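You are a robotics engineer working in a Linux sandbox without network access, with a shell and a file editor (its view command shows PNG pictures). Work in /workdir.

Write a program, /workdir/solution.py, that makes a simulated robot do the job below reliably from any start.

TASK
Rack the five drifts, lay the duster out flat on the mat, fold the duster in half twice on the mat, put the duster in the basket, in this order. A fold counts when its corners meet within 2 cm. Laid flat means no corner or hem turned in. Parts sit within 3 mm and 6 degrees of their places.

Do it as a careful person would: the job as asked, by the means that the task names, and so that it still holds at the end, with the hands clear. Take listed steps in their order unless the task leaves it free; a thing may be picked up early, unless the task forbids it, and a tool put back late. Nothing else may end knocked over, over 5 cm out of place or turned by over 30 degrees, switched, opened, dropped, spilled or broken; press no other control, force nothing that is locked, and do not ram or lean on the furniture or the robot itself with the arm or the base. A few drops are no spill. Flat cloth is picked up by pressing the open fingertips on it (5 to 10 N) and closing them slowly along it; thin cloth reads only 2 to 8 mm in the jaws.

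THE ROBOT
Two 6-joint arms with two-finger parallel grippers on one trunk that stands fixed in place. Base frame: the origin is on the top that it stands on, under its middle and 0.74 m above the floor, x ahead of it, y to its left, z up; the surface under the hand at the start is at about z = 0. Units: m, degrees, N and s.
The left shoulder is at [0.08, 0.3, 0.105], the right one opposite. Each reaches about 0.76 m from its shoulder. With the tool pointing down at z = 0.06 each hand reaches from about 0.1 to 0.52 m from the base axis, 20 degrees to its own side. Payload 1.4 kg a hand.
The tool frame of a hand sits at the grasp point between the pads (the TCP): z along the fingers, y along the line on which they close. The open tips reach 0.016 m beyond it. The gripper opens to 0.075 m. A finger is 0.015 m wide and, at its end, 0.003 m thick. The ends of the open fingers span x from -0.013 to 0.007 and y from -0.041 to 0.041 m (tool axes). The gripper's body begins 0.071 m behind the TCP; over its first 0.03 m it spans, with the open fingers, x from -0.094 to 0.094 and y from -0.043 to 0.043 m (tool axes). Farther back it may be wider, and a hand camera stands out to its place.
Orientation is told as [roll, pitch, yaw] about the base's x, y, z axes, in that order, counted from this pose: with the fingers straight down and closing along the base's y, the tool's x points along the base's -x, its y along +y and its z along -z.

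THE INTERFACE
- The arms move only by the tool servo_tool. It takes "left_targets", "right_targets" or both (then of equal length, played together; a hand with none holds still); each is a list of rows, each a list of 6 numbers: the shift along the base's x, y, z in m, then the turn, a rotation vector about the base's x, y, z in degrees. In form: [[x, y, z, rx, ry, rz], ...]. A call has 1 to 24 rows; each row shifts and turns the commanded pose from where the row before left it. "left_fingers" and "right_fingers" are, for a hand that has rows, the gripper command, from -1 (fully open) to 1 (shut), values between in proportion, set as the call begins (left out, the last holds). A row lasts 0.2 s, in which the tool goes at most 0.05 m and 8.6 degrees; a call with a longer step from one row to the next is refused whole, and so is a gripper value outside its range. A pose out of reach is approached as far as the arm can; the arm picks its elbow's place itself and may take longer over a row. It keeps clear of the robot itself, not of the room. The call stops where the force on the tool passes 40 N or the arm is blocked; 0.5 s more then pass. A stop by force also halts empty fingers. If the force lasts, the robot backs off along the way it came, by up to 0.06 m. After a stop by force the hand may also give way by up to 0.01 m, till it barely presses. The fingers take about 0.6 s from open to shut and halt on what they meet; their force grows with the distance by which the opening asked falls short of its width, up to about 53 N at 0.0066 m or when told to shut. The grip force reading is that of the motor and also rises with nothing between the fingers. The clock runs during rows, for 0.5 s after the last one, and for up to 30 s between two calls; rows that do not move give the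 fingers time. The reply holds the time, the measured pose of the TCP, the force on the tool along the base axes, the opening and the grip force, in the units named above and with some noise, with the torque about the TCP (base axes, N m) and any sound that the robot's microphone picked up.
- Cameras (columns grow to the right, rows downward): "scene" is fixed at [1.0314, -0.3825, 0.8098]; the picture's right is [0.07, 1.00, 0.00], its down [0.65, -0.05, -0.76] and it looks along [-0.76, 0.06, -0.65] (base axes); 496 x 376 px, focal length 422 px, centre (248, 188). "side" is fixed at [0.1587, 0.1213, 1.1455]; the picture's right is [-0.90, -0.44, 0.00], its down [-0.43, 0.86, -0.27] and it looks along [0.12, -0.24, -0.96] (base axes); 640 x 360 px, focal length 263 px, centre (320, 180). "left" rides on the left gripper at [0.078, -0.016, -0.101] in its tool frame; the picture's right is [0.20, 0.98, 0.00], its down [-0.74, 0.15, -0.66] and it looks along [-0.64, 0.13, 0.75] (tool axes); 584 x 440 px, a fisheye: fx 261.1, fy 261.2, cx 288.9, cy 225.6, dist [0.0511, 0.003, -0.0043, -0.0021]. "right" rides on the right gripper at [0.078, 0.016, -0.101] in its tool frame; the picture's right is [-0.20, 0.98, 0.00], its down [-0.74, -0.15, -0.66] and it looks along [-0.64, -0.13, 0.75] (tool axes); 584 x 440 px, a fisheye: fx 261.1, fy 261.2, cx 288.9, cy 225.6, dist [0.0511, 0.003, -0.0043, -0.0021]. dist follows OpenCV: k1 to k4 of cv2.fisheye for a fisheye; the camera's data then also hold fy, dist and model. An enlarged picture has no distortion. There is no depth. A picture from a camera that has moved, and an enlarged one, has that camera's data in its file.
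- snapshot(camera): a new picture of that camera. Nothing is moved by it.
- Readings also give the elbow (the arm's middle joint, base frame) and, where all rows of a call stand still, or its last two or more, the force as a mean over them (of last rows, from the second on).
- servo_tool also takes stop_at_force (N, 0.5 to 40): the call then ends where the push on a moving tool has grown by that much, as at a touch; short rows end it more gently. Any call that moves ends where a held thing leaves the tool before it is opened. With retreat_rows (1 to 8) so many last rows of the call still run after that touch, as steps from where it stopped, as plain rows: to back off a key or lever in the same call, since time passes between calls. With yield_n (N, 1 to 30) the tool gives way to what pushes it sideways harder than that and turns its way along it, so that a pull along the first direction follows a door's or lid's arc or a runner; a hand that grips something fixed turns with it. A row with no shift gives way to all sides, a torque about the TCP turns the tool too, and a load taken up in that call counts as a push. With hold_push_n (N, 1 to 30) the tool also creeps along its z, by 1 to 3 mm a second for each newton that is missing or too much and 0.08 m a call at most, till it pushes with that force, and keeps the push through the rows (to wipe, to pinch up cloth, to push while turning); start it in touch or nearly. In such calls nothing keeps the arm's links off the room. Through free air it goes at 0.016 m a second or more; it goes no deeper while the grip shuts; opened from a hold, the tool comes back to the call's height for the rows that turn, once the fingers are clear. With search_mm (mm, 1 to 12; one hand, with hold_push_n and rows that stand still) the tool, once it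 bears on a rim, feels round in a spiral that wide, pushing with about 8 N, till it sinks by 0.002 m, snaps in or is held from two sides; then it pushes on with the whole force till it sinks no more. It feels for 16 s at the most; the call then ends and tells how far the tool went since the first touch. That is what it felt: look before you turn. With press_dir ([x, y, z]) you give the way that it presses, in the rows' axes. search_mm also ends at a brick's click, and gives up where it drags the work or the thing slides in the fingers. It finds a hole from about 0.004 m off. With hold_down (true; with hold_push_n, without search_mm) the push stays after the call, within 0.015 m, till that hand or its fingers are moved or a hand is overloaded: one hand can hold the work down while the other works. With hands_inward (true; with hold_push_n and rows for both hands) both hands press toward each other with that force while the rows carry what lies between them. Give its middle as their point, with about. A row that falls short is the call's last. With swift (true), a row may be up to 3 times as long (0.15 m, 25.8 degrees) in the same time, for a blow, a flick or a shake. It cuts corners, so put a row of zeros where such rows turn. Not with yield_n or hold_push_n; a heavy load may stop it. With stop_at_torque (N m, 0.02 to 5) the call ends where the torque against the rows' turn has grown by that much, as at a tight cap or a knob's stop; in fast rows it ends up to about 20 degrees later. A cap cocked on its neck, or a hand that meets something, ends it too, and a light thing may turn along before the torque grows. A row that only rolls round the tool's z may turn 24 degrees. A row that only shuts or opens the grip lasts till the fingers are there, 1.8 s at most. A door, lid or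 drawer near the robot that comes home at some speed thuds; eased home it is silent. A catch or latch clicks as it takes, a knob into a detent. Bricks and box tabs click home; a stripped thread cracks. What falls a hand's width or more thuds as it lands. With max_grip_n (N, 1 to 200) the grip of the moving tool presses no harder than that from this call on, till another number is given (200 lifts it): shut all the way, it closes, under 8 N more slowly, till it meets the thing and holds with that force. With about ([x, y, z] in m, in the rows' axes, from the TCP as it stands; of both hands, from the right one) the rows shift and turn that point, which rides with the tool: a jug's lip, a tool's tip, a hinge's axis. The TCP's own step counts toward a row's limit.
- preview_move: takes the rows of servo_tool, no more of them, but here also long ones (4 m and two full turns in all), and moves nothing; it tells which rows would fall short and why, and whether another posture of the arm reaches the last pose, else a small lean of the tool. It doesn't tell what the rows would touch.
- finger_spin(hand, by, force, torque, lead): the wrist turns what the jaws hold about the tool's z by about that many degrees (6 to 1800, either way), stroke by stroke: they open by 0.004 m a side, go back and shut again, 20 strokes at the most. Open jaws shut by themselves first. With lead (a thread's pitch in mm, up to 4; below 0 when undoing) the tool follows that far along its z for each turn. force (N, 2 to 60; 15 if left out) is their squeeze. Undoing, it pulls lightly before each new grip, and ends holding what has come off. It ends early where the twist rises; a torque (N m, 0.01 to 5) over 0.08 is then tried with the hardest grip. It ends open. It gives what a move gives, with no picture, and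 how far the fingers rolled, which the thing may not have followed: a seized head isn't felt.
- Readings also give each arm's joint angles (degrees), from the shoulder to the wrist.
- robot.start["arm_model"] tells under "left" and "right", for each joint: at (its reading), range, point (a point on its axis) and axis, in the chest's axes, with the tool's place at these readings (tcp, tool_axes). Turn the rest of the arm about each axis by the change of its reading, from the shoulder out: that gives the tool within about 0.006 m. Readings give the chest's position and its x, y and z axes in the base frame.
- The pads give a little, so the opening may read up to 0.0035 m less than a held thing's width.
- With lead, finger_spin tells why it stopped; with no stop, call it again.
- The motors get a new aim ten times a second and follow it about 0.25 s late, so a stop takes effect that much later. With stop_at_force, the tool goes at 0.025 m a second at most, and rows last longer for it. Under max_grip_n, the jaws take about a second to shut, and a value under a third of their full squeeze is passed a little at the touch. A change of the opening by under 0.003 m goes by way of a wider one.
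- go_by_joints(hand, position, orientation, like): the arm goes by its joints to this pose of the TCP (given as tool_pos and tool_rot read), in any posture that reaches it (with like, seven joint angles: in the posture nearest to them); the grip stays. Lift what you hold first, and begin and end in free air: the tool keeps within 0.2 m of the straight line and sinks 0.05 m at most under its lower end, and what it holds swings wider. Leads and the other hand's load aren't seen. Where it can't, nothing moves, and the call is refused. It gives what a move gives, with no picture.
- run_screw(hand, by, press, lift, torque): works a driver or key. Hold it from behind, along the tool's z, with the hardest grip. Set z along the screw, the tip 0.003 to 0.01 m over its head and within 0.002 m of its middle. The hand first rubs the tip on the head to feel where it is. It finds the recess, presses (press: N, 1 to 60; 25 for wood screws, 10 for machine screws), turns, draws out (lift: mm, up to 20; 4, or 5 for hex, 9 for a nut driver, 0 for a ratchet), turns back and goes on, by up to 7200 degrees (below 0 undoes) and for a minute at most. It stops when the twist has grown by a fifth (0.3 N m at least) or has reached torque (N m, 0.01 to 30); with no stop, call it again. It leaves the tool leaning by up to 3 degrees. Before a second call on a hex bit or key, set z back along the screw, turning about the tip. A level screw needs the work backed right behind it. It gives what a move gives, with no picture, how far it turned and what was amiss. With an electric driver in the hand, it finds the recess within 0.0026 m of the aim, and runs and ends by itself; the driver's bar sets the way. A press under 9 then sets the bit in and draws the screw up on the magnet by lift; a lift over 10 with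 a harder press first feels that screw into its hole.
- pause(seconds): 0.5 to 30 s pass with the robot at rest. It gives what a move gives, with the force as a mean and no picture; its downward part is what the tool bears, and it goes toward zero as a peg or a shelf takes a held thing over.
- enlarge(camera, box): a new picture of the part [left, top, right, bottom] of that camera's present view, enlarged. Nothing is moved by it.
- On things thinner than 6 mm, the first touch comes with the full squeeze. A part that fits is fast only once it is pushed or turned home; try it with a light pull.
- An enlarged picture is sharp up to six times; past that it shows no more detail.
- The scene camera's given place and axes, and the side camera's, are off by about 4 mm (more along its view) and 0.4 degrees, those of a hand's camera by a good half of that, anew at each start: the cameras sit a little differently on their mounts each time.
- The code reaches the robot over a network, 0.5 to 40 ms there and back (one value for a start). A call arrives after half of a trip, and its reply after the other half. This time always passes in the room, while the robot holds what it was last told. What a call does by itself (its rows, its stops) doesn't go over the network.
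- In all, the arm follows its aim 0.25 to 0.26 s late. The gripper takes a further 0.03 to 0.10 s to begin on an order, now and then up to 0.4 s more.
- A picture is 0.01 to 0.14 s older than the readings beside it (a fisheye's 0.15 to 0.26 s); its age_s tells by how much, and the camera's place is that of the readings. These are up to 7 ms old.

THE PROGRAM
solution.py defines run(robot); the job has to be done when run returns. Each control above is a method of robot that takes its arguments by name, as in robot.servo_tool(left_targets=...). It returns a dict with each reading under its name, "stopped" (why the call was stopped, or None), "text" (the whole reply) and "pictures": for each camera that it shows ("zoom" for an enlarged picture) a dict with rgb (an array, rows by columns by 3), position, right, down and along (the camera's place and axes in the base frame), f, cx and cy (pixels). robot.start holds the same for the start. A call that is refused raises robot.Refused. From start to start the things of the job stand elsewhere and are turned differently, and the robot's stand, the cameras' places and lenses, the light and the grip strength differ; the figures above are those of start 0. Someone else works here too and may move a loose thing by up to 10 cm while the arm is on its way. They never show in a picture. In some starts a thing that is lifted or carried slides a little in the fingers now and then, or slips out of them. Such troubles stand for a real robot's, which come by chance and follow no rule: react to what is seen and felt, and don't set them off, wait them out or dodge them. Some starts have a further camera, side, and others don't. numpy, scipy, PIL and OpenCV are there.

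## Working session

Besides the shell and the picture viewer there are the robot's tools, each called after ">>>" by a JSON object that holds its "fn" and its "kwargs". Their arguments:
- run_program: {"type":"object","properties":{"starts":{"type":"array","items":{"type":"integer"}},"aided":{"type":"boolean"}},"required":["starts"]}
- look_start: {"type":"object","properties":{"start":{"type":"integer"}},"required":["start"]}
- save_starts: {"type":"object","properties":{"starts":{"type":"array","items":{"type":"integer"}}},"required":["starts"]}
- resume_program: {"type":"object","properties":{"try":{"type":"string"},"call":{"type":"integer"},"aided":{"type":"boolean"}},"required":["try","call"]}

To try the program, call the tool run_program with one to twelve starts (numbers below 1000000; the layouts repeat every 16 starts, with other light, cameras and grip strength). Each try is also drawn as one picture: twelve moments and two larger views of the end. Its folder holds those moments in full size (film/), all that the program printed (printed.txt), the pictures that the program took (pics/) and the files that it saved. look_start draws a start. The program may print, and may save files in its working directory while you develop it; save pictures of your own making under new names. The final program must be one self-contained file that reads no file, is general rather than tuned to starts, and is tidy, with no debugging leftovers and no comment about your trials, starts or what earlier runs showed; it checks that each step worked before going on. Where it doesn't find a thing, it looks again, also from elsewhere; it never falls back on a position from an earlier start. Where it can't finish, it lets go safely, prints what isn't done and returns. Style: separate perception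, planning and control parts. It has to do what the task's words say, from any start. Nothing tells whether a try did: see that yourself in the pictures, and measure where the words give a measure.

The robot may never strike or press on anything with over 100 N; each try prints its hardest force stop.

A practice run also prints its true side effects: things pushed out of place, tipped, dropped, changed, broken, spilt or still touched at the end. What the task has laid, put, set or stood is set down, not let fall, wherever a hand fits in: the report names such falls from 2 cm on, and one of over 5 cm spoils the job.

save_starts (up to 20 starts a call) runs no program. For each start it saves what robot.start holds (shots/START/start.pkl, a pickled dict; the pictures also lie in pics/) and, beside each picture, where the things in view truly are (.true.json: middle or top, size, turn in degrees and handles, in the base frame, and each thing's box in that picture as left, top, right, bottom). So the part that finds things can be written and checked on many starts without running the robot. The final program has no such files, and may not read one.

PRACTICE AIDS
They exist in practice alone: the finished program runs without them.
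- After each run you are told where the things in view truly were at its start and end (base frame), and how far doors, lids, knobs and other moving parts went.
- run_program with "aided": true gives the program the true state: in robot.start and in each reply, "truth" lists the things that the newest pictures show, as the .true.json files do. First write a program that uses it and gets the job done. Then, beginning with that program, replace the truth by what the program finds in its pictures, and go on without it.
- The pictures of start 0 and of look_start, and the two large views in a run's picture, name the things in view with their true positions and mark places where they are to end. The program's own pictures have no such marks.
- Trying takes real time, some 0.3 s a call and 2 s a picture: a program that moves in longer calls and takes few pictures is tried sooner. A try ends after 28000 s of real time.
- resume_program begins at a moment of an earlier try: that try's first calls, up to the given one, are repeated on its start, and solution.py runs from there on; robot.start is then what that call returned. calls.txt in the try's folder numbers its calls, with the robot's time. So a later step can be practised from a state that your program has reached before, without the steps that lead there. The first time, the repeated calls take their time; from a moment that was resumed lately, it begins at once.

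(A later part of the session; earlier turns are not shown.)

```bash
cd /workdir && cat src/45_duster.py src/60_paths.py
```

```text
# ======================================================================================
# Perception: the duster
# ======================================================================================

DUSTER_SIDE = 0.31
CHECK = DUSTER_SIDE / 4
CLOTH_LEVEL = MAT_TOP + 0.002
OUTLINE_EXCESS = 0.002
TIP_RADIUS = 0.035
NECK_WIDTH = 0.05


def is_duster(rgb):
    return (yellowness(rgb) > 0.27) & (greenness(rgb) < 0.02)


def duster_mask(views, places, z, witnesses=1):
    """Where at level z enough views show the duster, and none shows the mat or the table."""
    seen = bare = 0
    for view in views:
        rgb, shown = view.look_up(at_height(places, z))
        seen, bare = seen + (shown & is_duster(rgb)), bare + (shown & ~is_duster(rgb) & (rgb[..., 0] < 150))
    return (seen >= witnesses) & (bare == 0)


def red_lines(views, chart):
    """How strongly each cell of the chart shows a line of the duster's check; the sharper a view, the more it counts."""
    points, total, weights = at_height(chart.places(), CLOTH_LEVEL + 0.002), 0.0, 1e-6
    for view in views:
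        rgb, shown = view.look_up(points)
        cloth = 1.0 * ndimage.binary_erosion(shown & is_duster(rgb), iterations=2)
        fine, broad = (ndimage.gaussian_filter(cloth * greenness(rgb), blur) / (ndimage.gaussian_filter(cloth, blur) + 1e-6)
                       for blur in np.array([0.001, 0.005]) / chart.cell)
        weight = cloth * np.abs(np.linalg.det(np.stack(np.gradient(view.project(points), axis=(0, 1)), axis=-1)))
        total, weights = total + weight * (broad - fine), weights + weight
    return total / weights


class Tip(NamedTuple):
    """A point where the outline sticks out. Cloth covers a quarter of a disc round a right-angled one."""
    point: np.ndarray
    inward: np.ndarray
    cover: float = 0.5
    rim_index: int = 0

    def deeper(self, depth):
        return self._replace(point=self.point + depth * self.inward)


class Crossing(NamedTuple):
    """Where two lines of the check cross, and the ways in which they run."""
    point: np.ndarray
    ways: np.ndarray

    @property
    def corner(self):
        """The corner that lies one square of the check farther on."""
        return Tip(self.point + CHECK * self.ways.sum(axis=0), -unit(self.ways.sum(axis=0)), 0.25)


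class Outline:
    """The duster as seen from above."""

    def __init__(self, chart, mask, views):
        self.chart, self.mask, self.views = chart, mask, views
        self.cells = chart.places()[mask]
        self.middle = self.cells.mean(axis=0)
        self.area = len(self.cells) * (chart.cell / DUSTER_SIDE) ** 2
        pixels = max(cv2.findContours(mask.astype(np.uint8), cv2.RETR_EXTERNAL, cv2.CHAIN_APPROX_NONE)[0], key=len)[:, 0]
        self.rim = chart.place(pixels)
        disc = length(Chart.around(np.zeros(2), TIP_RADIUS, chart.cell).places()) < TIP_RADIUS
        cover = read_at(mean_over(mask, disc), pixels) + np.linspace(0, 1e-5, len(pixels))
        sharpest = (cover == ndimage.minimum_filter1d(cover, int(0.07 / chart.cell), mode="wrap")) & (cover < 0.46)
        self.tips = [Tip(self.rim[i], self.inward_at(self.rim[i]), cover[i], i) for i in np.flatnonzero(sharpest)]

    def inward_at(self, point):
        return unit(self.cells[length(self.cells - point) < 1.3 * TIP_RADIUS].mean(axis=0) - point)

    def rim_between(self, first, second):
        """The shorter stretch of the rim from one tip to another."""
        steps = int(wrap(second.rim_index - first.rim_index, len(self.rim)))
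        return self.rim.take(first.rim_index + np.sign(steps) * np.arange(abs(steps) + 1), axis=0, mode="wrap")

    def bend_between(self, first, second):
        """How far the rim strays from the straight line between two tips."""
        return np.abs((self.rim_between(first, second) - first.point) @ across(unit(second.point - first.point))).max()

    def corners(self):
        """Where lines fitted to four sides of the rim meet: near right, far right, far left, near left."""
        centre, size, yaw = cv2.minAreaRect((1000 * self.rim).astype(np.float32))
        normals = heading(wrap(yaw, 90) + np.array([180, 270, 0, 90]))
        reach = self.rim @ normals.T
        side = (reach - np.percentile(reach, 90, axis=0)).argmax(axis=1)
        lines = []
        for index, normal in enumerate(normals):
            along, out = self.rim[side == index] @ across(normal), reach[side == index, index]
            slope, level = least_squares(lambda x: x[0] * along + x[1] - out, [0.0, np.median(out)], loss="soft_l1", f_scale=0.001).x
            lines.append([*(normal - slope * across(normal)), -level])
        crossings = np.cross(lines, np.roll(lines, -1, axis=0))
        return crossings[:, :2] / crossings[:, 2:]

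    def sides(self):
        """The width and the length of the smallest rectangle round the outline."""
        return np.sort(cv2.minAreaRect((1000 * self.rim).astype(np.float32))[1]) / 1000

    def tip_towards(self, outward):
        index = np.argmax(self.rim @ heading(outward))
        return min(self.tips, key=lambda tip: abs(wrap(tip.rim_index - index, len(self.rim))))

    def nearest_inside(self, point, depth):
        """The place nearest to a point among those that lie this deep within the outline."""
        depths = ndimage.distance_transform_edt(self.mask)[self.mask] * self.chart.cell
        return self.cells[np.argmin(length(self.cells - point) + 10 * np.maximum(depth - depths, 0.0))]

    def yaw(self):
        """How far the check is turned."""
        lines = red_lines(self.views, Chart.around(self.middle, 0.13, 0.001))
        slope = ndimage.gaussian_filter(lines, 1.5, order=(1, 0)) + 1j * ndimage.gaussian_filter(lines, 1.5, order=(0, 1))
        return np.angle(np.sum(slope ** 4 / (np.abs(slope) ** 2 + 1e-12)), deg=True) / 4

    def crossing_near(self, place, yaw):
        """The crossing of the check that lies nearest to a place, with its lines about along and across `yaw`; or None."""
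        chart, window = Chart.around(place, 0.09, 0.001), Chart.around(np.zeros(2), 0.04, 0.001).places()
        lines = np.minimum(red_lines(self.views, chart), 0.05)
        ways = heading(yaw + np.array([[0.0], [90.0]]) + np.arange(-24, 25))
        scores = np.array([[mean_over(lines, np.exp(-(window @ across(way) / 0.001) ** 2) * (length(window) < 0.04))
                            for way in fan] for fan in ways])
        near = np.abs(Frame(place, yaw).to_local(chart.places())).max(axis=-1) < CHECK / 2
        strength = near * np.sqrt(scores.max(axis=1).clip(0.0).prod(axis=0))
        row, col = np.unravel_index(strength.argmax(), strength.shape)
        if strength.max() < 0.01:
            return None
        return Crossing(chart.place([col, row]), np.array([fan[score[:, row, col].argmax()] for fan, score in zip(ways, scores)]))

    def corner_crossing(self, corner, outward):
        """The upper layer's last crossing before a corner of the outline that points to this bearing; or None."""
        return self.crossing_near(corner - 1.9 * CHECK * heading(outward), outward - 45)

    def extent(self, start, way):
        """How far the outline goes on from a place within it."""
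        cells = Frame(start, bearing(way)).to_local(self.cells)
        return np.sum((cells[:, 0] > 0) * np.maximum(1 - np.abs(cells[:, 1]) / 0.015, 0.0)) * self.chart.cell ** 2 / 0.015

    def margins(self, crossing):
        """How far lower layers stick out at the two hems that meet in the corner beyond this crossing."""
        return np.array([self.extent(crossing.point + CHECK / 2 * other, way) - CHECK - OUTLINE_EXCESS
                         for way, other in (crossing.ways, crossing.ways[::-1])]).clip(0.0)

    def neck(self, outward):
        """Where the corner that points to this bearing is just narrow enough to lie between the open jaws."""
        corner = Frame(self.rim[np.argmax(self.rim @ heading(outward))], outward)
        cells = corner.to_local(self.cells[length(self.cells - corner.centre) < 0.075])
        for depth in np.arange(0.038, 0.012, -0.002):
            row = cells[np.abs(cells[:, 0] + depth) < 0.002, 1]
            if len(row) and np.ptp(row) < NECK_WIDTH:
                break
        return Frame(corner.to_base([-depth, (row.min(initial=0) + row.max(initial=0)) / 2]), outward)


def cloth_chart(mat):
    return Chart(mat.frame.centre - [0.27, 0.36], mat.frame.centre + [0.27, 0.62], 0.0015)


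def find_duster(views, mat, rack, level=CLOTH_LEVEL):
    """The duster's outline in these views, or None."""
    chart = cloth_chart(mat)
    places = chart.places()
    mask = duster_mask(views, places, level)
    for z in (0.012, 0.02):
        mask |= duster_mask(views, places, z, witnesses=3)
    mask &= (rack.beyond(places) > 0.012) & (places[..., 0] < mat.table_rim)
    mask = ndimage.binary_opening(ndimage.binary_fill_holes(ndimage.binary_closing(mask, iterations=2)))
    labels, count = ndimage.label(mask)
    sizes = np.bincount(labels[mask], minlength=1)
    return Outline(chart, labels == sizes.argmax(), views) if sizes.max() * chart.cell ** 2 > 0.004 else None


def has_moved(before, after, mat):
    """Whether the duster has left one place for another between two views of a fixed camera."""
    places = at_height(cloth_chart(mat).places()[::2, ::2], CLOTH_LEVEL)
    (then, shown_then), (now, shown_now) = before.look_up(places), after.look_up(places)
    change = (shown_then & shown_now) * (1 * is_duster(now) - is_duster(then))
    return all(ndimage.binary_erosion(change == sign).sum() > 25 for sign in (-1, 1))


def cloth_left_at(neck, views):
    """Whether the views show cloth on the mat where this neck was."""
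    places = neck.to_base(Chart(np.array([-0.015, -0.025]), np.array([0.01, 0.025]), 0.0015).places())
    return duster_mask(views, places, CLOTH_LEVEL).mean() > 0.3


def is_spread(outline):
    """Whether the outline is a full square with sharp corners and straight hems."""
    corners = [tip for tip in outline.tips if tip.cover < 0.335]
    if len(corners) != 4 or outline.area < 0.995:
        return False
    points = np.array([tip.point for tip in corners])
    return (length(points - np.roll(points, 1, axis=0)).min() > 0.285 and length(points[:2] - points[2:]).min() > 0.405
            and max(map(outline.bend_between, corners, corners[1:] + corners[:1])) < 0.022)


def open_corners(outline):
    """For both ends of a halved duster: the upper corner, and how far beyond it the lower one is seen to lie; or None."""
    yaw = outline.yaw()
    right, left = (outline.crossing_near(outline.middle + CHECK * heading(yaw + 2 * side), yaw + side - 45) for side in (-45, 45))
    if not (right and left and 0.42 < outline.area < 0.62):
        return None
    (right_side, right_hem), (left_hem, left_side) = outline.margins(right), outline.margins(left)
    aside = (left_side - right_side) * heading(yaw + 90)
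    return [(right.corner, right_hem * heading(yaw) + aside), (left.corner, left_hem * heading(yaw) + aside)]


def is_quartered(outline):
    return outline.sides()[1] < 0.19 and outline.area > 0.19


# ======================================================================================
# Planning: paths
# ======================================================================================

JOINT_SPARE = 7.0
BODY_SPARE, ARM_SPARE, AXIS_SPARE = 0.032, 0.038, 0.07
SWING_POSES = 12


def hardship(hand, poses):
    """Zero for poses that the arm takes with room to spare; grows with what is missing."""
    return (np.maximum(JOINT_SPARE - joint_room(hand, poses), 0.0)
            + 400 * np.maximum(BODY_SPARE - gap_to_body(hand, poses), 0.0)
            + 200 * np.maximum(AXIS_SPARE - length(poses.at(WRIST_IN_TOOL)[..., :2] - FOOT[hand]), 0.0))


def crowding(poses):
    """Zero where the two arms, at these poses, have room between them; grows with what is missing."""
    return 400 * np.maximum(ARM_SPARE - gap_between_arms(poses), 0.0)


def shifted(poses, shift):
    return {hand: pose.moved(shift) for hand, pose in poses.items()}


def holding_pose(hand, tip, axes):
    """The pose that puts the fingertips at `tip`, as near to the given axes as the arm can take it."""
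    lean, towards, twist = box_points(range(0, 90, 6), range(0, 360, 30), range(-90, 91, 15)).T
    options = Pose.placing(TIP, tip, leaning(lean, towards + arm_bearing(hand, tip)) @ turn(column(twist) * UP) @ axes)
    return options.item(np.argmin(30 * hardship(hand, options) + lean + 1.2 * np.abs(twist)))


def within_reach(hand, pose, spare=JOINT_SPARE - 1):
    """The pose with the fingers leant away from the shoulder, no more than the arm needs to get there."""
    options = Pose.placing(TIP, pose.at(TIP), leaning(np.arange(100.0), arm_bearing(hand, pose.position)) @ pose.axes)
    return options.item(np.argmax(np.minimum(joint_room(hand, options), spare) - 0.02 * np.arange(100)))


def roomier(hand, poses):
    """A pose, a short turn of the joints away and no lower, in which the arm has more room."""
    angles = joint_angles(hand, poses[hand]) + np.random.default_rng(0).uniform(-12, 12, (300, 6))
    options = tool_pose(hand, np.clip(angles, JOINT_LOW + JOINT_SPARE, JOINT_HIGH - JOINT_SPARE))
    room = np.minimum(gap_to_body(hand, options), gap_between_arms({**poses, hand: options}))
    return options.item(np.argmax(room + 3 * np.minimum(options.at(TIP)[:, 2] - poses[hand].at(TIP)[2] - 0.01, 0.0)))


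def stooping(hand, pose, angle):
    """The pose with the whole arm turned down about its shoulder."""
    return tool_pose(hand, joint_angles(hand, pose) + angle * np.eye(6)[1])


def straight(hand, *poses, count=8):
    """Poses along the straight lines from the first pose through the others."""
    return [within_reach(hand, start.changed(share * start.step_to(end)))
            for start, end in zip(poses, poses[1:]) for share in np.arange(1, count + 1) / count]


def steered(paths, resting):
    """The paths with the tools turned about their fingertips, smoothly and no more than is needed for room.

    A hand without a path stays at its pose in `resting`.
    """
    stacks = {hand: Pose.stacked(path) for hand, path in paths.items()}
    count = len(next(iter(paths.values())))

    def turned(x):
        return {hand: Pose.placing(TIP, stack.at(TIP), turn(turns) @ stack.axes)
                for (hand, stack), turns in zip(stacks.items(), x.reshape(count, -1, 3).swapaxes(0, 1))}

    def misfit(x):
        poses, turns = {**resting, **turned(x)}, x.reshape(count, -1)
        lacks = np.stack([crowding(poses), *(hardship(hand, poses[hand]) for hand in paths)], axis=1)
        return np.hstack([15 * lacks, 0.5 * turns, 2 * np.diff(turns, axis=0, prepend=0)]).ravel()

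    x = np.zeros(3 * count * len(paths))
    if misfit(x).max() > 10:
        links = np.kron(np.eye(count) + np.eye(count, k=-1), np.ones((1 + 7 * len(paths), 3 * len(paths))))
        x = least_squares(misfit, x, jac_sparsity=links, x_scale=20.0, ftol=1e-3, max_nfev=25).x
    return {hand: [stack.item(i) for i in range(count)] for hand, stack in turned(x).items()}


def swing(hand, start, end, other):
    """Poses along a curve of the joints from start to end that keeps clear of the body and the other arm.

    `other` is the pose of the other hand. The fingertips stay as high as at the lower end.
    """
    first, last = joint_angles(hand, start), joint_angles(hand, end)
    floor = min(start.at(TIP)[2], end.at(TIP)[2]) - 0.005
    share = column(np.linspace(0, 1, SWING_POSES + 1)[1:-1])
    bows = np.random.default_rng(0).normal(size=(200, 1, 6)) * np.linspace(0, 50, 200)[:, None, None]
    for tried in (bows[:1], bows):
        courses = first + share * (last - first) + 4 * share * (1 - share) * tried
        poses = tool_pose(hand, np.clip(courses, JOINT_LOW + JOINT_SPARE, JOINT_HIGH - JOINT_SPARE))
        room = np.min([gap_to_body(hand, poses) - BODY_SPARE, poses.at(TIP)[..., 2] - floor,
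                       gap_between_arms({hand: poses, OTHER[hand]: other}) - ARM_SPARE], axis=0)
        missing = np.maximum(-room, 0.0).sum(axis=1)
        if missing[0] < 0.005:
            break
    best = np.argmin(3000 * missing + length(tried[:, 0]))
    return [poses.item((best, i)) for i in range(len(share))] + [end]


def swings(starts, goals):
    """Moves, each a path for one hand or both, that take the hands from `starts` to `goals` without meeting."""
    plans = []
    for order in itertools.permutations(goals):
        poses, paths, room = dict(starts), {}, ARM_SPARE
        for hand in order:
            paths[hand] = swing(hand, starts[hand], goals[hand], poses[OTHER[hand]])
            room = min(room, gap_between_arms({**poses, hand: Pose.stacked(paths[hand])}).min())
            poses[hand] = goals[hand]
        if len(paths) == 1 or gap_between_arms({hand: Pose.stacked(paths[hand]) for hand in HANDS}).min() > ARM_SPARE:
            return [paths]
        plans.append((room, [{hand: paths[hand]} for hand in order]))
    return max(plans, key=lambda plan: plan[0])[1]


def timed(courses, speed):
    """For each hand's course of joint angles, the angles after each row of a move that starts and ends gently."""
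    def resampled(course, shares):
        return np.stack([np.interp(shares, np.linspace(0, 1, len(course)), joint) for joint in course.T], axis=1)

    shares = np.linspace(0, 1, 200)
    times = []
    for hand, course in courses.items():
        angles = resampled(course, shares)
        steps = tool_pose(hand, angles[:-1]).step_to(tool_pose(hand, angles[1:]))
        times += [length(steps[:, :3]) / speed, length(steps[:, 3:]) / 40.0, np.abs(np.diff(angles, axis=0)).max(axis=1) / 60.0]
    clock = np.append(0.0, np.cumsum(np.max(times, axis=0) + 1e-6))
    for count in itertools.count(2):
        pace = np.minimum(np.minimum(np.arange(1, count + 1) / 2, np.arange(count, 0, -1) ** 1.5 / 8), 1.0)
        if 0.2 * pace.sum() >= clock[-1]:
            moments = np.interp(np.cumsum(pace) / pace.sum() * clock[-1], clock, shares)
            return {hand: resampled(course, moments) for hand, course in courses.items()}
```

```bash
cd /workdir && cat src/70_control.py src/20_views.py
```

```text
# ======================================================================================
# Control
# ======================================================================================

FAST, SLOW, CREEP = 0.2, 0.1, 0.03
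TRAVEL_HEIGHT = 0.1
MOST_SHORTFALL = 0.02
JOINT_LAG = np.array([0.35, 1.15, 1.15, 1.1, 0.8, 0.8])


class Arm:
    """One arm: what it reads, where it truly is, and how far each joint's command leads its reading."""

    def __init__(self, hand, reply):
        self.hand = hand
        self.error = ArmError(hand)
        self.lag = JOINT_LAG.copy()
        self.lead = np.zeros(6)
        self.free = True
        self.take_readings(reply)

    def take_readings(self, reply):
        axes = Rotation.from_euler("xyz", reply[f"{self.hand}_tool_rot"], degrees=True).as_matrix() @ FINGERS_DOWN
        self.read = Pose(np.array(reply[f"{self.hand}_tool_pos"]), axes)
        self.angles = joint_angles(self.hand, self.read)
        self.opening = reply[f"{self.hand}_grip_width"]

    @property
    def pose(self):
        return self.read.changed(self.error.of_tool(self.read))

    def angles_for(self, pose):
        """What the joints read when the tool truly is at this pose."""
        read = pose
        for _ in range(3):
            read = pose.changed(-self.error.of_tool(read))
        return np.clip(joint_angles(self.hand, within_reach(self.hand, read, 3.0)), JOINT_LOW + 2, JOINT_HIGH - 3)

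    def commands_for(self, course):
        """The joint commands, from the present one on, that lead the joints along a course in spite of friction."""
        lead, commands = np.clip(self.lead, -self.lag, self.lag), [self.angles + self.lead]
        for angles, change in zip(course, np.diff(course, axis=0, prepend=[self.angles])):
            lead = np.clip(lead + 60 * change * np.abs(change), -self.lag, self.lag)
            commands.append(np.clip(angles + lead, JOINT_LOW, JOINT_HIGH - 1))
        return np.array(commands)

    def note_move(self, reply, command, free):
        """Takes in the reply to a move that ended at this command. Moves through free air show how great the lags are."""
        before, lead_before = self.angles, self.lead
        self.take_readings(reply)
        self.error.forget_play(np.abs(self.angles - before))
        lead = np.zeros(6) if reply["stopped"] else command - self.angles
        if free and self.free:
            turned_back = (lead * lead_before < -0.2 * self.lag ** 2) & ((self.angles - before) * lead > 0.1 * self.lag)
            self.lag = np.clip(self.lag + 0.4 * turned_back * (np.abs(lead) - self.lag), 0.6 * JOINT_LAG, 1.4 * JOINT_LAG)
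        self.lead, self.free = np.clip(lead, -self.lag, self.lag) if free else lead, free


class Rig:
    """The robot, moved in true poses and giving pictures that are tied to the table."""

    def __init__(self, robot):
        self.robot = robot
        self.arms = {hand: Arm(hand, robot.start) for hand in HANDS}
        self.fixed = {name: View(picture) for name, picture in robot.start["pictures"].items() if name not in HANDS}
        self.slab = None

    def pose(self, hand):
        return self.arms[hand].pose

    def poses(self):
        return {hand: self.pose(hand) for hand in HANDS}

    def opening(self, hand):
        return self.arms[hand].opening

    def servo(self, rows, opening, **options):
        """Sends each hand's rows; `opening` is None, one width for all of these hands or a width for each."""
        for hand in rows:
            options[f"{hand}_targets"] = np.asarray(rows[hand], float).tolist()
            if opening is not None:
                width = opening[hand] if isinstance(opening, dict) else opening
                options[f"{hand}_fingers"] = float(np.clip(1 - 2 * width / JAW_SPAN, -1, 1))
        return self.robot.servo_tool(**options)

    def move(self, paths, speed=FAST, opening=None, free=True, onward=False, **options):
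        """Takes each hand through its poses, to end in free air or in touch. Returns whether the move ran to its end.

        A move `onward` begins at its first pose, which the hand was told before and may not have reached.
        """
        courses = {hand: np.array([self.arms[hand].angles, *map(self.arms[hand].angles_for, path)][onward:])
                   for hand, path in paths.items()}
        courses, now = timed(courses, speed), {hand: arm.read for hand, arm in self.arms.items()}
        room = gap_between_arms({**now, **{hand: tool_pose(hand, course) for hand, course in courses.items()}}).min()
        if room < min(ARM_SPARE / 3, gap_between_arms(now) - 0.005):
            return False
        commands = in_short_rows({hand: self.arms[hand].commands_for(course) for hand, course in courses.items()})
        done, rows, shortfall = 0, len(next(iter(commands.values()))) - 1, 0.0
        while done < rows:
            reply = self.servo({hand: rows_along(hand, angles[done:done + 25]) for hand, angles in commands.items()}, opening, **options)
            short = re.search(r"out of reach.*?row (\d+).*?short by ([\d.]+) m", reply["text"])
            done = done + int(short[1]) if short else min(done + 24, rows)
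            for hand, angles in commands.items():
                self.arms[hand].note_move(reply, angles[done], free and not short)
            shortfall += max(float(short[2]), 0.003) if short else 0.0
            if reply["stopped"] or shortfall > MOST_SHORTFALL:
                return False
        return True

    def line(self, *stations, speed=SLOW, **options):
        """Takes the hands straight from station to station, each a pose for every hand that moves."""
        now = self.poses()
        paths = {hand: straight(hand, now[hand], *(station[hand] for station in stations), count=2 + 6 // len(stations))
                 for hand in stations[0]}
        return self.move(steered(paths, now), speed, **options)

    def travel(self, goals, opening=None):
        """Takes the hands to their goals, over all that lies on the table."""
        def raised(poses):
            return {hand: within_reach(hand, pose.moved(max(TRAVEL_HEIGHT - pose.at(TIP)[2], 0.0) * UP))
                    for hand, pose in poses.items()}

        now = self.poses()
        above_now, above_goals = raised({hand: now[hand] for hand in goals}), raised(goals)
        return all(self.move({hand: straight(hand, now[hand], above_now[hand], count=3) + path
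                              + straight(hand, above_goals[hand], goals[hand], count=3)
                              for hand, path in paths.items()}, opening=opening)
                   for paths in swings({**now, **above_now}, above_goals))

    def withdraw(self, goals):
        """Takes the open hands to their goals; arms that are hemmed in first make room."""
        for _ in range(4):
            if self.travel(goals, JAW_SPAN):
                return
            for hand in goals:
                self.move({hand: [roomier(hand, self.poses())]}, SLOW)

    def settle(self, goals, within=0.002, tries=3):
        """Corrects what is left between the hands, in free air, and their goals."""
        for _ in range(tries):
            off = {hand: [goal] for hand, goal in goals.items() if length(goal.at(TIP) - self.pose(hand).at(TIP)) > within}
            if not off:
                break
            self.move(off, CREEP)

    def hold(self, hands, rows=1, opening=None, **options):
        """Keeps the hands' commands as they are for some rows, as for the fingers to move."""
        reply = self.servo({hand: np.zeros((rows, 6)) for hand in hands}, opening, **options)
        for hand in hands:
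            self.arms[hand].take_readings(reply)

    def tie_to(self, slab):
        """Has all further pictures tied to this slab, or to none."""
        self.slab = slab
        for arm in self.arms.values():
            arm.error.loosen()

    def view(self, camera, picture):
        view = View(picture)
        view.hide(TRUNK_PARTS)
        for hand, arm in self.arms.items():
            view.hide(arm_parts(hand, arm.read if hand == camera else arm.pose, arm.opening, hand != camera))
        if camera in HANDS:
            self.arms[camera].error.learn(view, self.arms[camera].read, self.slab)
        elif self.slab:
            tie(view, self.slab, view.position, np.zeros(6), np.diag(np.repeat([0.008, 1.1], 3) ** 2))
        return view

    def look(self, camera):
        return self.view(camera, self.robot.snapshot(camera=camera)["pictures"][camera])

    def look_closer(self, camera, point, radius):
        """An enlarged view of what lies within `radius` of a point."""
        whole = self.look(camera) if camera in HANDS else self.fixed[camera]
        size = np.array(whole.clear.shape[::-1])
        pixels = whole.project(point + at_height(radius * heading(np.arange(0, 360, 30)), 0.0))
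        half = min((np.ptp(pixels, axis=0) / size).max(), 1.0) * size / 2
        middle = np.clip((pixels.min(axis=0) + pixels.max(axis=0)) / 2, half, size - half)
        box = np.append(middle - half, middle + half).round().astype(int).tolist()
        return self.view(camera, self.robot.enlarge(camera=camera, box=box)["pictures"]["zoom"])


def rows_along(hand, angles):
    return tool_pose(hand, angles[:-1]).step_to(tool_pose(hand, angles[1:]))


def in_short_rows(commands):
    """Each hand's joint commands, with more put in wherever a row would be too long for the robot."""
    rows = np.array([rows_along(hand, angles) for hand, angles in commands.items()])
    pieces = 1 + np.maximum(length(rows[..., :3]) / 0.049, length(rows[..., 3:]) / 8.4).max(axis=0).astype(int)
    return {hand: np.vstack([angles[:1], *(np.linspace(a, b, n + 1)[1:] for a, b, n in zip(angles, angles[1:], pieces))])
            for hand, angles in commands.items()}

# ======================================================================================
# Perception: pictures
# ======================================================================================


def box_points(xs, ys, zs):
    return np.array(list(itertools.product(xs, ys, zs)), float)


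TRUNK_PARTS = [box_points((-0.05, 0.05), (-0.05, 0.05), (0.0, 0.06)), box_points((-0.02, 0.02), (-0.02, 0.02), (0.0, 1.0))]


def hand_parts(opening):
    """Corner points of the gripper's convex parts, in tool axes."""
    finger = np.vstack([box_points((-0.008, 0.004), (0.0, 0.003), (0.017,)),
                        box_points((-0.085, 0.012), (0.0, 0.025), (-0.064,))]) + [0, opening / 2, 0]
    return [finger, finger * [1, -1, 1],
            box_points((-0.094, 0.002), (-0.066, 0.066), (-0.066, -0.1)),
            box_points((-0.078, -0.01), (-0.034, 0.034), (-0.1, -0.2))]


def camera_parts(hand):
    """Corner points of a hand's camera and of its stalk, in tool axes."""
    box = box_points((0.07, 0.108), (-0.004, 0.04), (-0.132, -0.094))
    stalk = np.vstack([box_points((-0.01,), (-0.01, 0.01), (-0.16, -0.145)), box_points((0.09,), (0.005, 0.025), (-0.14, -0.125))])
    return [corners * [1, MIRROR[hand], 1] for corners in (box, stalk)]


def points_within(corners, count=5):
    """Points on all the lines between the corners of a convex body."""
    first, second = np.triu_indices(len(corners), 1)
    return np.unique(np.linspace(corners[first], corners[second], count).reshape(-1, 3).round(4), axis=0)


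@dataclass
class Chart:
    """A grid of square cells on the table: rows grow with x, columns with y."""
    low: np.ndarray
    high: np.ndarray
    cell: float

    @classmethod
    def around(cls, centre, reach, cell):
        """A square chart with a cell right at its centre."""
        reach = cell * np.ceil(reach / cell)
        return cls(centre - reach, centre + reach + cell / 2, cell)

    def places(self):
        xs, ys = (np.arange(self.low[i], self.high[i], self.cell) for i in (0, 1))
        return np.stack(np.meshgrid(xs, ys, indexing="ij"), axis=-1)

    def place(self, pixels):
        return self.low + np.asarray(pixels, float)[..., ::-1] * self.cell

    def pixel(self, places):
        return ((np.asarray(places)[..., :2] - self.low) / self.cell)[..., ::-1]


def read_at(image, pixels):
    """The values of an image at pixels [..., (column, row)]; zero outside it."""
    shape = pixels.shape[:-1]
    grid = np.ascontiguousarray(pixels, np.float32).reshape(shape[0] if shape else 1, -1, 2)
    return cv2.remap(image.astype(np.float32), grid, None, cv2.INTER_LINEAR).reshape(shape + image.shape[2:])


def mean_over(image, window):
    """At each cell, the mean of the image over the window put there."""
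    return cv2.filter2D(image.astype(np.float32), -1, window / window.sum(), borderType=cv2.BORDER_CONSTANT)


class View:
    """A picture with its camera's geometry."""

    def __init__(self, picture):
        self.rgb = np.asarray(picture["rgb"], np.float32)
        self.position = np.array(picture["position"], float)
        axes = np.stack([picture["right"], picture["down"], picture["along"]], axis=1)
        self.axes = Rotation.from_matrix(axes).as_matrix()
        self.focal = np.array([picture["f"], picture.get("fy", picture["f"])])
        self.centre = np.array([picture["cx"], picture["cy"]]) - 0.5
        self.fisheye = picture.get("model") == "fisheye"
        self.clear = np.ones(self.rgb.shape[:2], np.uint8)
        self.off_axis = np.linspace(0.0, 1.5, 1501)
        if self.fisheye:
            self.radii = self.off_axis * np.polyval([*picture["dist"][::-1], 1.0], self.off_axis ** 2)
            rows, columns = np.indices(self.clear.shape)
            self.clear[np.hypot(columns - self.centre[0], rows - self.centre[1]) > 1.1 * self.focal[0]] = 0
        else:
            self.radii = np.tan(self.off_axis)

    def project(self, points):
        local = (np.asarray(points) - self.position) @ self.axes
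        radius = np.interp(np.arctan2(length(local[..., :2]), local[..., 2]), self.off_axis, self.radii)
        return self.centre + self.focal * unit(local[..., :2]) * np.asarray(radius)[..., None]

    def rays(self, pixels):
        flat = (np.asarray(pixels, float) - self.centre) / self.focal
        angle = np.asarray(np.interp(length(flat), self.radii, self.off_axis))[..., None]
        return np.concatenate([unit(flat) * np.sin(angle), np.cos(angle)], axis=-1) @ self.axes.T

    def on_level(self, pixels, z):
        """Where the rays through these pixels meet the level z."""
        return meet_level(self.position, self.rays(pixels), z)

    def look_up(self, points):
        """The colours at these points, and whether the picture shows them."""
        pixels = self.project(points)
        return read_at(self.rgb, pixels), read_at(self.clear, pixels) > 0.99

    def hide(self, parts, margin=4):
        """Marks what these convex bodies, each given by its corner points, cover in the picture."""
        for points in map(points_within, parts):
            points = points[unit(points - self.position) @ self.axes[:, 2] > 0.1]
            if len(points) > 2:
                hull = cv2.convexHull(self.project(points).round().astype(np.int32))
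                cv2.fillConvexPoly(self.clear, hull, 0)
                cv2.polylines(self.clear, [hull], True, 0, 2 * margin)

    def camera_after(self, step, pivot):
        """The camera's place and axes after a step that turns about `pivot`."""
        rotation = turn(step[3:])
        return pivot + step[:3] + rotation @ (self.position - pivot), rotation @ self.axes


def meet_level(origin, rays, z):
    return origin[:2] + rays[..., :2] * ((z - origin[2]) / np.minimum(rays[..., 2:], -1e-3))


def greenness(rgb):
    return (rgb[..., 1] - rgb[..., 0]) / (rgb[..., 1] + rgb[..., 0] + 8.0)


def yellowness(rgb):
    return (rgb[..., 0] - rgb[..., 2]) / (rgb[..., 0] + rgb[..., 2] + 8.0)


def arm_parts(hand, pose, opening, with_camera=True):
    """Corner points of convex bodies that cover an arm with its hand, in the base frame."""
    angles = joint_angles(hand, pose)
    joints = [at_height(FOOT[hand], 0.035)] + arm_shape(hand, angles)[0]
    cube = ARM_RADIUS * box_points((-1, 1), (-1, 1), (-1, 1)) @ turn(MIRROR[hand] * angles[0] * UP).T
    carried = hand_parts(opening) + (camera_parts(hand) if with_camera else [])
    return ([pose.position + corners @ pose.axes.T for corners in carried]
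            + [np.vstack([a + cube, b + cube]) for a, b in zip(joints, joints[1:])])


def peak_offsets(scores, offsets):
    """For each row of scores, the offset of its peak (between samples) and the peak's height."""
    best = np.clip(scores.argmax(axis=1), 1, scores.shape[1] - 2)
    before, top, after = (scores[np.arange(len(scores)), best + i] for i in (-1, 0, 1))
    between = np.clip(0.5 * (after - before) / np.maximum(2 * top - before - after, 1e-9), -1, 1)
    return offsets[best] + between * (offsets[1] - offsets[0]), top
```

```bash
cd /workdir && cat mk show; cat exp/devlib.py exp/g0.py exp/k0.py exp/n4.py exp/n3.py exp/n1.py exp/m1.py; cat dev.py
```

```text
#!/bin/bash
# ./mk eN  -> dev build ; ./mk -> final build
cd /workdir
if [ -z "$1" ]; then cat src/*.py > solution.py; else cat src/*.py exp/devlib.py $(for a in "$@"; do echo exp/$a.py; done) > solution.py; fi
python3 lint.py
#!/bin/bash
cd /workdir; r=$(ls runs | tail -1); echo $r; cut -c1-170 runs/$r/log.txt | grep -v -e "'name'" -e " press " -e " drag " -e " down " -e "SAY real"; python3 - <<F
from dev import *
film('$r',cols=${1:-4},w=${2:-380})
F


# ---------------- development only ----------------
import pickle, time, traceback
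real_run=run
np.set_printoptions(suppress=True,linewidth=200,precision=3)
_LOG=open('log.txt','w')
def log(*a): print(f'[{SPY.t:.0f}s #{SPY.n}]',*a,file=_LOG,flush=True)
class Spy:
    def __init__(s,robot):
        global SPY; SPY=s
        s.r=robot; s.Refused=robot.Refused; s.start=dict(robot.start); s.t=0; s.n=0; s.truth={}; s.last={}; s.t0=time.time()
        s.see(s.start)
        if 'left_tool_pos' not in s.start: s.start.update({k:v for k,v in s.pause(seconds=0.5).items() if k!='pictures'})
        s.start['pictures']=dict(s.start.get('pictures') or {}); s.start['pictures'].pop('zoom',None)
        if 'scene' not in s.start['pictures']:
            for c in ('scene','side'): s.start['pictures'].update(s.snapshot(camera=c)['pictures'])
        s.start['pictures']=dict(sorted(s.start['pictures'].items()))
    def see(s,r):
        s.t=r.get('time_s',s.t); s.last.update({k:v for k,v in r.items() if k!='pictures'})
        for t in r.get('truth') or []: s.truth[t['name']]=t
    def __getattr__(s,name):
        def f(**k):
            r=getattr(s.r,name)(**k); s.n+=1; s.see(r)
            if r.get('stopped'): log('  STOPPED:',r['stopped'])
            for l in r['text'].split('\n'):
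                if not l.startswith(('left_','right_','time_s','chest','taken','left joints','right joints','stops so','stopped in')) and 'times;' not in l: log('  txt:',l[:200],*([r.get('left_joint angles'),r.get('right_joint angles')] if 'reach' in l else []))
            return r
        return f
def pack(v):
    d=dict(v.__dict__); d['rgb']=cv2.imencode('.png',v.rgb.astype(np.uint8))[1]; d['clear']=cv2.imencode('.png',v.clear)[1]; return d
def keep(tag,views,**extra):
    with open('views.pkl','ab') as f: pickle.dump((tag,SPY.n,[pack(v) for v in views],dict(SPY.truth),extra),f)
def cloth_truth(tag=''):
    t=SPY.truth.get('duster')
    if t: log(tag,'TRUE',t['own_corners'],t['lies_open'],t['top_z']); return np.array(t['own_corners'])
def show(rig,h,tag=''):
    log(tag,h,rig.pose(h).at(TIP),'w',rig.opening(h),'F',SPY.last.get(h+'_wrist_force'),'g',SPY.last.get(h+'_grasp_force'))
def run(robot):
    try: main(Spy(robot))
    except Exception as e:
        log(traceback.format_exc()); print('CRASH',repr(e)[:200],[(f.name,f.lineno) for f in traceback.extract_tb(e.__traceback__)][-4:])
    print('real',round(time.time()-SPY.t0),'cpu',round(time.process_time()))
def setup(robot):
    rig=Rig(robot)
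    mat=find_slab(Mat,rig.look_closer('scene',np.array([0.22,-0.25,0]),0.35),Chart.around(np.array([0.22,-0.25]),0.35,0.005)); rig.tie_to(mat)
    rack=Rack(Frame(mat.frame.centre+[-0.005,-0.335],0.0))
    return Dusting(rig,mat,rack)
def racked(robot):
    rig=Rig(robot); rack=search_for(rig,Rack,np.array([0.24,-0.6]),0.24,(-88,-40,-65))
    try:
        if not globals().get('SKIP'): Racking(rig,rack).run()
    except GiveUp as e: print('Not racked',e)
    log('RACKED')
    return Dusting(rig,search_for(rig,Mat,np.array([0.22,-0.25]),0.35,(-47,0,30)),rack)
def corner_tips(o):
    """near-right, far-right, far-left, near-left"""
    return [max(o.tips,key=lambda t:t.point@d) for d in ([-1,-1],[1,-1],[1,1],[-1,1])]
def peek(D,tag='peek'): keep(tag,[D.rig.look_closer('scene',at_height(D.mat.frame.centre+[0.08,0],0.05),0.27)],mat=D.mat.frame.__dict__); cloth_truth(tag)
@after(Rig,"hold")
def _(s,r,hands,*a,**k):
    if 'hold_push_n' in k and k.get('opening') is None: log('  press',{h:(mm(s.pose(h).at(TIP)),SPY.last[h+'_wrist_force'][2],tilt(s,h)) for h in hands})
def tilt(rig,h): return round(float(np.degrees(rig.pose(h).axes[2,1])),1)
def ex(s): return dict(mat=s.mat.frame.__dict__,rack=s.rack.frame.__dict__)
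def spread():
    t=SPY.truth.get('duster')
    if not t: return ''
    c=np.array(t['own_corners']); return ' '.join(f'{i}{j}:{1000*length(c[i]-c[j]):.0f}' for i,j in itertools.combinations(range(4),2) if length(c[i]-c[j])<0.1)+f' open {t["lies_open"]}'
PHASE=['state']
def before(cls,name):
    old=getattr(cls,name)
    def deco(f):
        def g(s,*a,**k):
            f(s,*a,**k); return old(s,*a,**k)
        setattr(cls,name,g)
    return deco
for _n in ('flatten','fold','fold_again','stow'):
    @before(Dusting,_n)
    def _(s,*a,_n=_n): PHASE[0]='state' if _n=='flatten' else _n; log('PHASE',_n,spread())
@after(Dusting,'stow')
def _(s,r,*a): log('PHASE done',spread())
@after(Dusting,'glance')
def _(s,r,*a):
    cloth_truth('STATE'); keep(PHASE[0],s.views,**ex(s))
    if r: log('  area',round(r.area,2),mm(r.sides()),spread(),*([[(mm(t.point),round(float(t.cover),2)) for t in r.tips]] if PHASE[0]=='state' else []))
KIND=[None]
def noted(f):
    def g(*a):
        move=f(*a)
        if move: KIND[0]=move.kind; log('MOVED',move.kind,True,{h:(mm(g.spot),round(g.yaw),round(float(np.degrees(np.arccos(min(1,-g.pose.axes[2,2]))))),round(float(g.opening),3),round(g.cost)) for h,g in move.grips.items()})
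        return move
    return g
laying=noted(laying); drawing_out=noted(drawing_out)
@after(Dusting,'stroke')
def _(s,r,starts,ends,*a): log('STROKED',{h:(mm(starts[h]),mm(ends[h]-starts[h]),mm(s.rig.pose(h).at(TIP)[:2]-ends[h])) for h in ends})
@after(Dusting,'shut_on_cloth')
def _(s,r,hands): log('  shut',{h:(s.rig.opening(h),SPY.last[h+'_grasp_force']) for h in hands})
@before(Dusting,'shut_on_cloth')
def _(s,hands):
    log('  down',{h:(mm(s.rig.pose(h).at(TIP)),tilt(s.rig,h)) for h in hands})
    if PHASE[0]!='state':
        for h in hands: keep('tip',[s.rig.look_closer(h,s.rig.pose(h).at(TIP),0.06)],**ex(s))
@after(Dusting,'gather')
def _(s,r,neck): log('GATHER',mm(neck.centre),mm(r.centre)); show(s.rig,RIGHT); keep('tip',[s.rig.look_closer('scene',s.rig.pose(RIGHT).at(TIP),0.08)]); cloth_truth()
@after(Rig,'move')
def _(s,r,*a,**k):
    if STROKING[0] and k.get('free') is False: log('  drag',r,{h:(mm(s.pose(h).at(TIP)),SPY.last[h+'_wrist_force'],s.arms[h].angles.round().tolist(),s.arms[h].lead.round().tolist()) for h in a[0]})
STROKING=[0]
before(Dusting,'stroke')(lambda *a:STROKING.insert(0,1)); after(Dusting,'stroke')(lambda *a:STROKING.insert(0,0))
_oc=open_corners
def open_corners(o):
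    r=_oc(o); t=SPY.truth.get('duster')
    if r and t:
        c=np.array(t['own_corners'])
        for k,(corner,shift) in enumerate(r):
            p=c[np.argsort(length(c[:,:2]-corner.point))[:2]]; p=p[p[:,2].argsort()]
            log('  OPEN',k,mm(shift),'true',mm(p[0]-p[1]),'upper err',mm(corner.point-p[1,:2]))
    return r
_st=stowing
@after(Dusting,'release')
def _(s,r,*a):
    if PHASE[0]=='stow':
        s.rig.travel({RIGHT:lookout(RIGHT,s.mat)}); keep('basket',[s.rig.look_closer('scene',at_height(s.basket.frame.centre,0.0),0.17)])
def main(robot):
    D=setup(robot); rig=D.rig; D.holding=set(HANDS); PHASE[0]='x'
    neck=D.outline().neck(TRAIL_BEARING+135); log(mm(neck.centre))
    st=doubling_back(neck,length((rig.pose(LEFT).at(TIP)-rig.pose(RIGHT).at(TIP))[:2])); D.carry(st); rig.look(RIGHT); rig.settle(st[-1],within=0.003); show(rig,RIGHT); peek(D)
    for h in HANDS: D.release([h],0.022)
    D.survey(); D.pat(RIGHT, neck.to_base([-0.014, 0.0]))
    try: D.stow(D.survey())
    except Mishap as e: print('Not',e)
def main(robot):
    D=setup(robot)
    try: D.holding={LEFT}; o=D.outline(); D.basket=find_basket(D.views+list(map(D.rig.look,D.rig.fixed)),D.mat); D.fold_again(o)
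    except Mishap as e: print('Not',e)
@before(Dusting,'release')
def _(s,hands,*a):
    if PHASE[0]=='fold_again': s.glance(); keep('tip',[s.rig.look_closer(RIGHT,s.rig.pose(RIGHT).at(TIP),0.07)],**ex(s)); show(s.rig,RIGHT); show(s.rig,LEFT)
def main(robot):
    D=setup(robot)
    try: D.fold_again(D.fold(D.survey()))
    except Mishap as e: print('Not',e)
@before(Dusting,'release')
def _(s,hands,*a):
    if PHASE[0]=='fold_again': s.glance(); keep('tip',[s.rig.look_closer(RIGHT,s.rig.pose(RIGHT).at(TIP),0.07)],**ex(s)); show(s.rig,RIGHT); show(s.rig,LEFT)
def main(robot): real_run(robot)
"""offline helpers"""
import glob,pickle,sys,json,time
for _f in sorted(glob.glob('/workdir/src/*.py')): exec(compile(open(_f).read(),_f,'exec'))
np.set_printoptions(suppress=True,linewidth=200,precision=4)
def shots(run):
    out=[]
    with open(f'/workdir/runs/{run}/shots.pkl','rb') as f:
        while True:
            try: tag,cam,pic,st=pickle.load(f)
            except EOFError: break
            pic['rgb']=cv2.imdecode(pic['rgb'],1); out.append((tag,cam,pic,st))
    return out
def pose_of(st,h): return Pose(np.array(st[h+'_tool_pos']),Rotation.from_euler('xyz',st[h+'_tool_rot'],degrees=True).as_matrix()@FINGERS_DOWN)
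def view_of(pic,st):
    v=View(pic)
    for h in HANDS: v.hide(arm_parts(h,pose_of(st,h),st[h+"_grip_width"],False))
    return v
def tile(ims,cols,out='/workdir/my/m.png',w=None,labels=None):
    ims=[np.ascontiguousarray(np.clip(i,0,255).astype(np.uint8)) for i in ims]
    ims=[np.dstack([i]*3) if i.ndim==2 else i for i in ims]
    if w: ims=[cv2.resize(i,(w,i.shape[0]*w//i.shape[1]),interpolation=cv2.INTER_AREA) for i in ims]
    if labels:
        for i,l in zip(ims,labels): cv2.putText(i,str(l),(2,11),0,0.4,(0,0,0),2); cv2.putText(i,str(l),(2,11),0,0.4,(255,255,255),1)
    H=max(i.shape[0] for i in ims);W=max(i.shape[1] for i in ims)
    ims=[np.pad(i,((0,H-i.shape[0]),(0,W-i.shape[1]),(0,0))) for i in ims]
    while len(ims)%cols: ims.append(ims[0]*0)
    cv2.imwrite(out,np.vstack([np.hstack(ims[i:i+cols]) for i in range(0,len(ims),cols)])[:,:,::-1])
def true(st,name): return next(t for t in st['truth'] if t['name'].startswith(name))
def kept(run):
    out=[]
    with open(f'/workdir/runs/{run}/views.pkl','rb') as f:
        while True:
            try: tag,n,vs,truth,extra=pickle.load(f)
            except EOFError: break
            out.append((tag,n,vs,truth,extra))
    return out
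def unpack(d):
    v=View.__new__(View); v.__dict__.update(d); v.rgb=cv2.imdecode(d['rgb'],1).astype(np.float32); v.clear=cv2.imdecode(d['clear'],0); return v
def top(v,chart,z=0.004):
    rgb,sh=v.look_up(at_height(chart.places(),z)); return rgb*(0.45+0.55*sh[...,None])
def states(run,which=(0,),w=230,tag_='state',cell=0.0015):
    ims=[];lab=[]
    for tag,n,vs,truth,ex in kept(run):
        if tag!=tag_: continue
        c=ex['mat']['centre']; ch=Chart(c-[0.17,0.27],c+[0.28,0.3],cell)
        for k in which:
            im=np.ascontiguousarray(top(unpack(vs[k]),ch))
            for i,p in enumerate(truth.get('duster',{}).get('own_corners',[])): cv2.putText(im,str(i),tuple((ch.pixel(p)+[-6,6]).astype(int).tolist()),0,0.6,(0,160,255),2)
            ims.append(im); lab.append(f'{run[9:]} #{n} {truth.get("duster",{}).get("lies_open","")}')
    return ims,lab
def pic(path):
    d=json.load(open(path[:-4]+'.json')); d['rgb']=cv2.imread(path)[:,:,::-1]; return View(d)
NAMES=['red','purple','blue','green','orange']
def rack_of(ex): return Rack(Frame(**ex['rack']))
def true_drifts(tr,rack):
    r0=np.array(tr['mat']['top'][:2])+[-0.005,-0.335]
    return [(Drift(i,at_height(rack.frame.to_base(np.array(tr[n+' bearing drift']['centre'][:2])-r0),tr[n+' bearing drift']['centre'][2]),UP),tr[n+' bearing drift']['tilt']) for i,n in enumerate(NAMES)]
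def raws(run,k=0,tag_='state'):
    R=[(unpack(vs[k]).rgb,f'{run[9:]} #{n} {tr.get("duster",{}).get("lies_open","")}') for tag,n,vs,tr,ex in kept(run) if tag==tag_ and len(vs)>k]
    return [r[0] for r in R],[r[1] for r in R]
def state(run,n0):
    for tag,n,vs,tr,ex in kept(run):
        if n==n0 and tag=='state':
            mat=Mat(Frame(**ex['mat'])); views=[unpack(v) for v in vs]
            return find_duster(views,mat,rack_of(ex)),mat,views,tr
def replay(move,mat,verbose=True):
    now={h:lookout(h,mat) for h in HANDS}; now.update({h:g.pose.moved(0.03*UP) for h,g in move.grips.items()})
    for stations in move.stretches:
        paths={h:straight(h,now[h],*(s[h] for s in stations),count=2+6//len(stations)) for h in stations[0]}
        paths=steered(paths,now)
        for i in range(len(paths[RIGHT])):
            now={**now,**{h:p[i] for h,p in paths.items()}}
            if verbose: print(' '.join(f'{h[0]} {now[h].at(TIP).round(2)} {joint_angles(h,now[h]).round().astype(int)} b{gap_to_body(h,now[h]):.3f}' for h in paths),f'gap {gap_between_arms(now):.3f}')
        if verbose: print()
def story(run):
    """top views of the states, labelled with the move that led to each"""
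    import re
    ev=[(int(m[1]),(m[3] or 's')[0]+('!' if m[4]=='False' else '')) for m in re.finditer(r'#(\d+)\] (MOVED (\w+) (\w+)|STROKED)',open(f'/workdir/runs/{run}/log.txt').read())]
    ims,lab=states(run); out=[]
    for l in lab:
        n=int(l.split('#')[1].split()[0]); b=[k for m,k in ev if m<n]; out.append(l+' '+(b[-1].upper() if b else ''))
    return ims,out
def film(run,cols=4,w=420,k=0):
    R=[(unpack(vs[min(k,len(vs)-1)]).rgb,f'{run[9:]} #{n} {tag}') for tag,n,vs,tr,ex in kept(run)]
    tile([r[0] for r in R],cols,w=w,labels=[r[1] for r in R])
def cached():
    for run,n,chart,bits,shape,ex,tr,b in pickle.load(open('/tmp/states.pkl','rb')):
        mask=np.unpackbits(bits)[:shape[0]*shape[1]].reshape(shape).astype(bool)
        yield run,n,Outline(chart,mask,[]),Mat(Frame(**ex['mat'])),tr,Basket(Frame(np.array(b['centre'][:2]),b['yaw']))
def worst(move,mat):
    now={h:lookout(h,mat) for h in HANDS}; now.update({h:g.pose.moved(0.03*UP) for h,g in move.grips.items()}); out=[]
    for stations in move.stretches:
        paths=steered({h:straight(h,now[h],*(s[h] for s in stations),count=2+6//len(stations)) for h in stations[0]},now)
        c=timed({h:joint_angles(h,Pose.stacked([now[h]]+p)) for h,p in paths.items()},0.14); P={h:tool_pose(h,a) for h,a in c.items()}
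        out.append((min(gap_to_body(h,p).min() for h,p in P.items()),min(joint_room(h,p).min() for h,p in P.items()),gap_between_arms({**now,**P}).min()))
        now={**now,**{h:p[-1] for h,p in paths.items()}}
    return np.array(out)
def stories(run,starts,low=0.0,per=12,cols=6,w=260,skip=0):
    I=[];L=[]
    for s in starts:
        ims,lab=story(f'{run}_start{s}')
        sel=[(i,l[:-1]+'b' if l[-1]=='S' else l) for k,(i,l) in enumerate(zip(ims,lab)) if (float(l.split()[2])>low or l[-1] in 'DE') and not (k+1<len(lab) and lab[k+1].split()[-1]==l.split()[-1] and l.split()[-1] in 'EH' and float(lab[k+1].split()[2])>0.5)][skip:skip+per]
        pad=-len(sel)%cols
        I+=[i for i,l in sel]+[sel[0][0]*0]*pad; L+=[l for i,l in sel]+['']*pad
    tile(I,cols,w=w,labels=L)
```

>>> {"fn": "resume_program", "kwargs": {"try": "053_start102", "call": 471, "aided": true}}

```text
start 102: the program ran to its end; ended at 718 s after 77 calls; force stops 0; side effects: none; picture: runs/054_start102/film.png
truly, at the start (base frame, m): red bearing drift middle [0.347, -0.655, 0.025], turned -113.0 degrees; purple bearing drift middle [0.392, -0.455, 0.025], turned -76.0 degrees; blue bearing drift middle [0.327, -0.498, 0.025], turned 173.0 degrees; green bearing drift middle [0.408, -0.546, 0.025], turned 87.0 degrees; orange bearing drift middle [0.295, -0.696, 0.025], turned -63.0 degrees; duster middle [0.183, -0.155, 0.027], its own corners [[0.144, -0.205, 0.004], [0.087, -0.149, 0.005], [0.217, -0.168, 0.067], [0.267, -0.205, 0.004]], 19% lying open; mat top [0.22, -0.2, 0.003], turned 90.0 degrees; cloth basket top [0.261, 0.221, 0.004], turned 83.0 degrees; basket middle [0.261, 0.221, 0.02], turned 83.0 degrees; clipboard middle [-0.105, -0.62,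 0.009], turned 176.0 degrees
truly, at the end (base frame, m): red bearing drift middle [0.227, -0.583, 0.033], turned -121.0 degrees; purple bearing drift middle [0.227, -0.535, 0.033], turned -101.0 degrees; blue bearing drift middle [0.227, -0.487, 0.033], turned 164.0 degrees; green bearing drift middle [0.175, -0.563, 0.033], turned 62.0 degrees; orange bearing drift middle [0.175, -0.507, 0.033], turned -43.0 degrees; duster middle [0.251, 0.202, 0.012], its own corners [[0.184, 0.116, 0.022], [0.185, 0.117, 0.011], [0.2, 0.116, 0.008], [0.189, 0.133, 0.005]], 25% lying open; cloth basket top [0.26, 0.218, 0.004], turned 82.0 degrees; basket middle [0.26, 0.218, 0.02], turned 82.0 degrees
Not it does not lie folded in the basket
real 134 cpu 8
```

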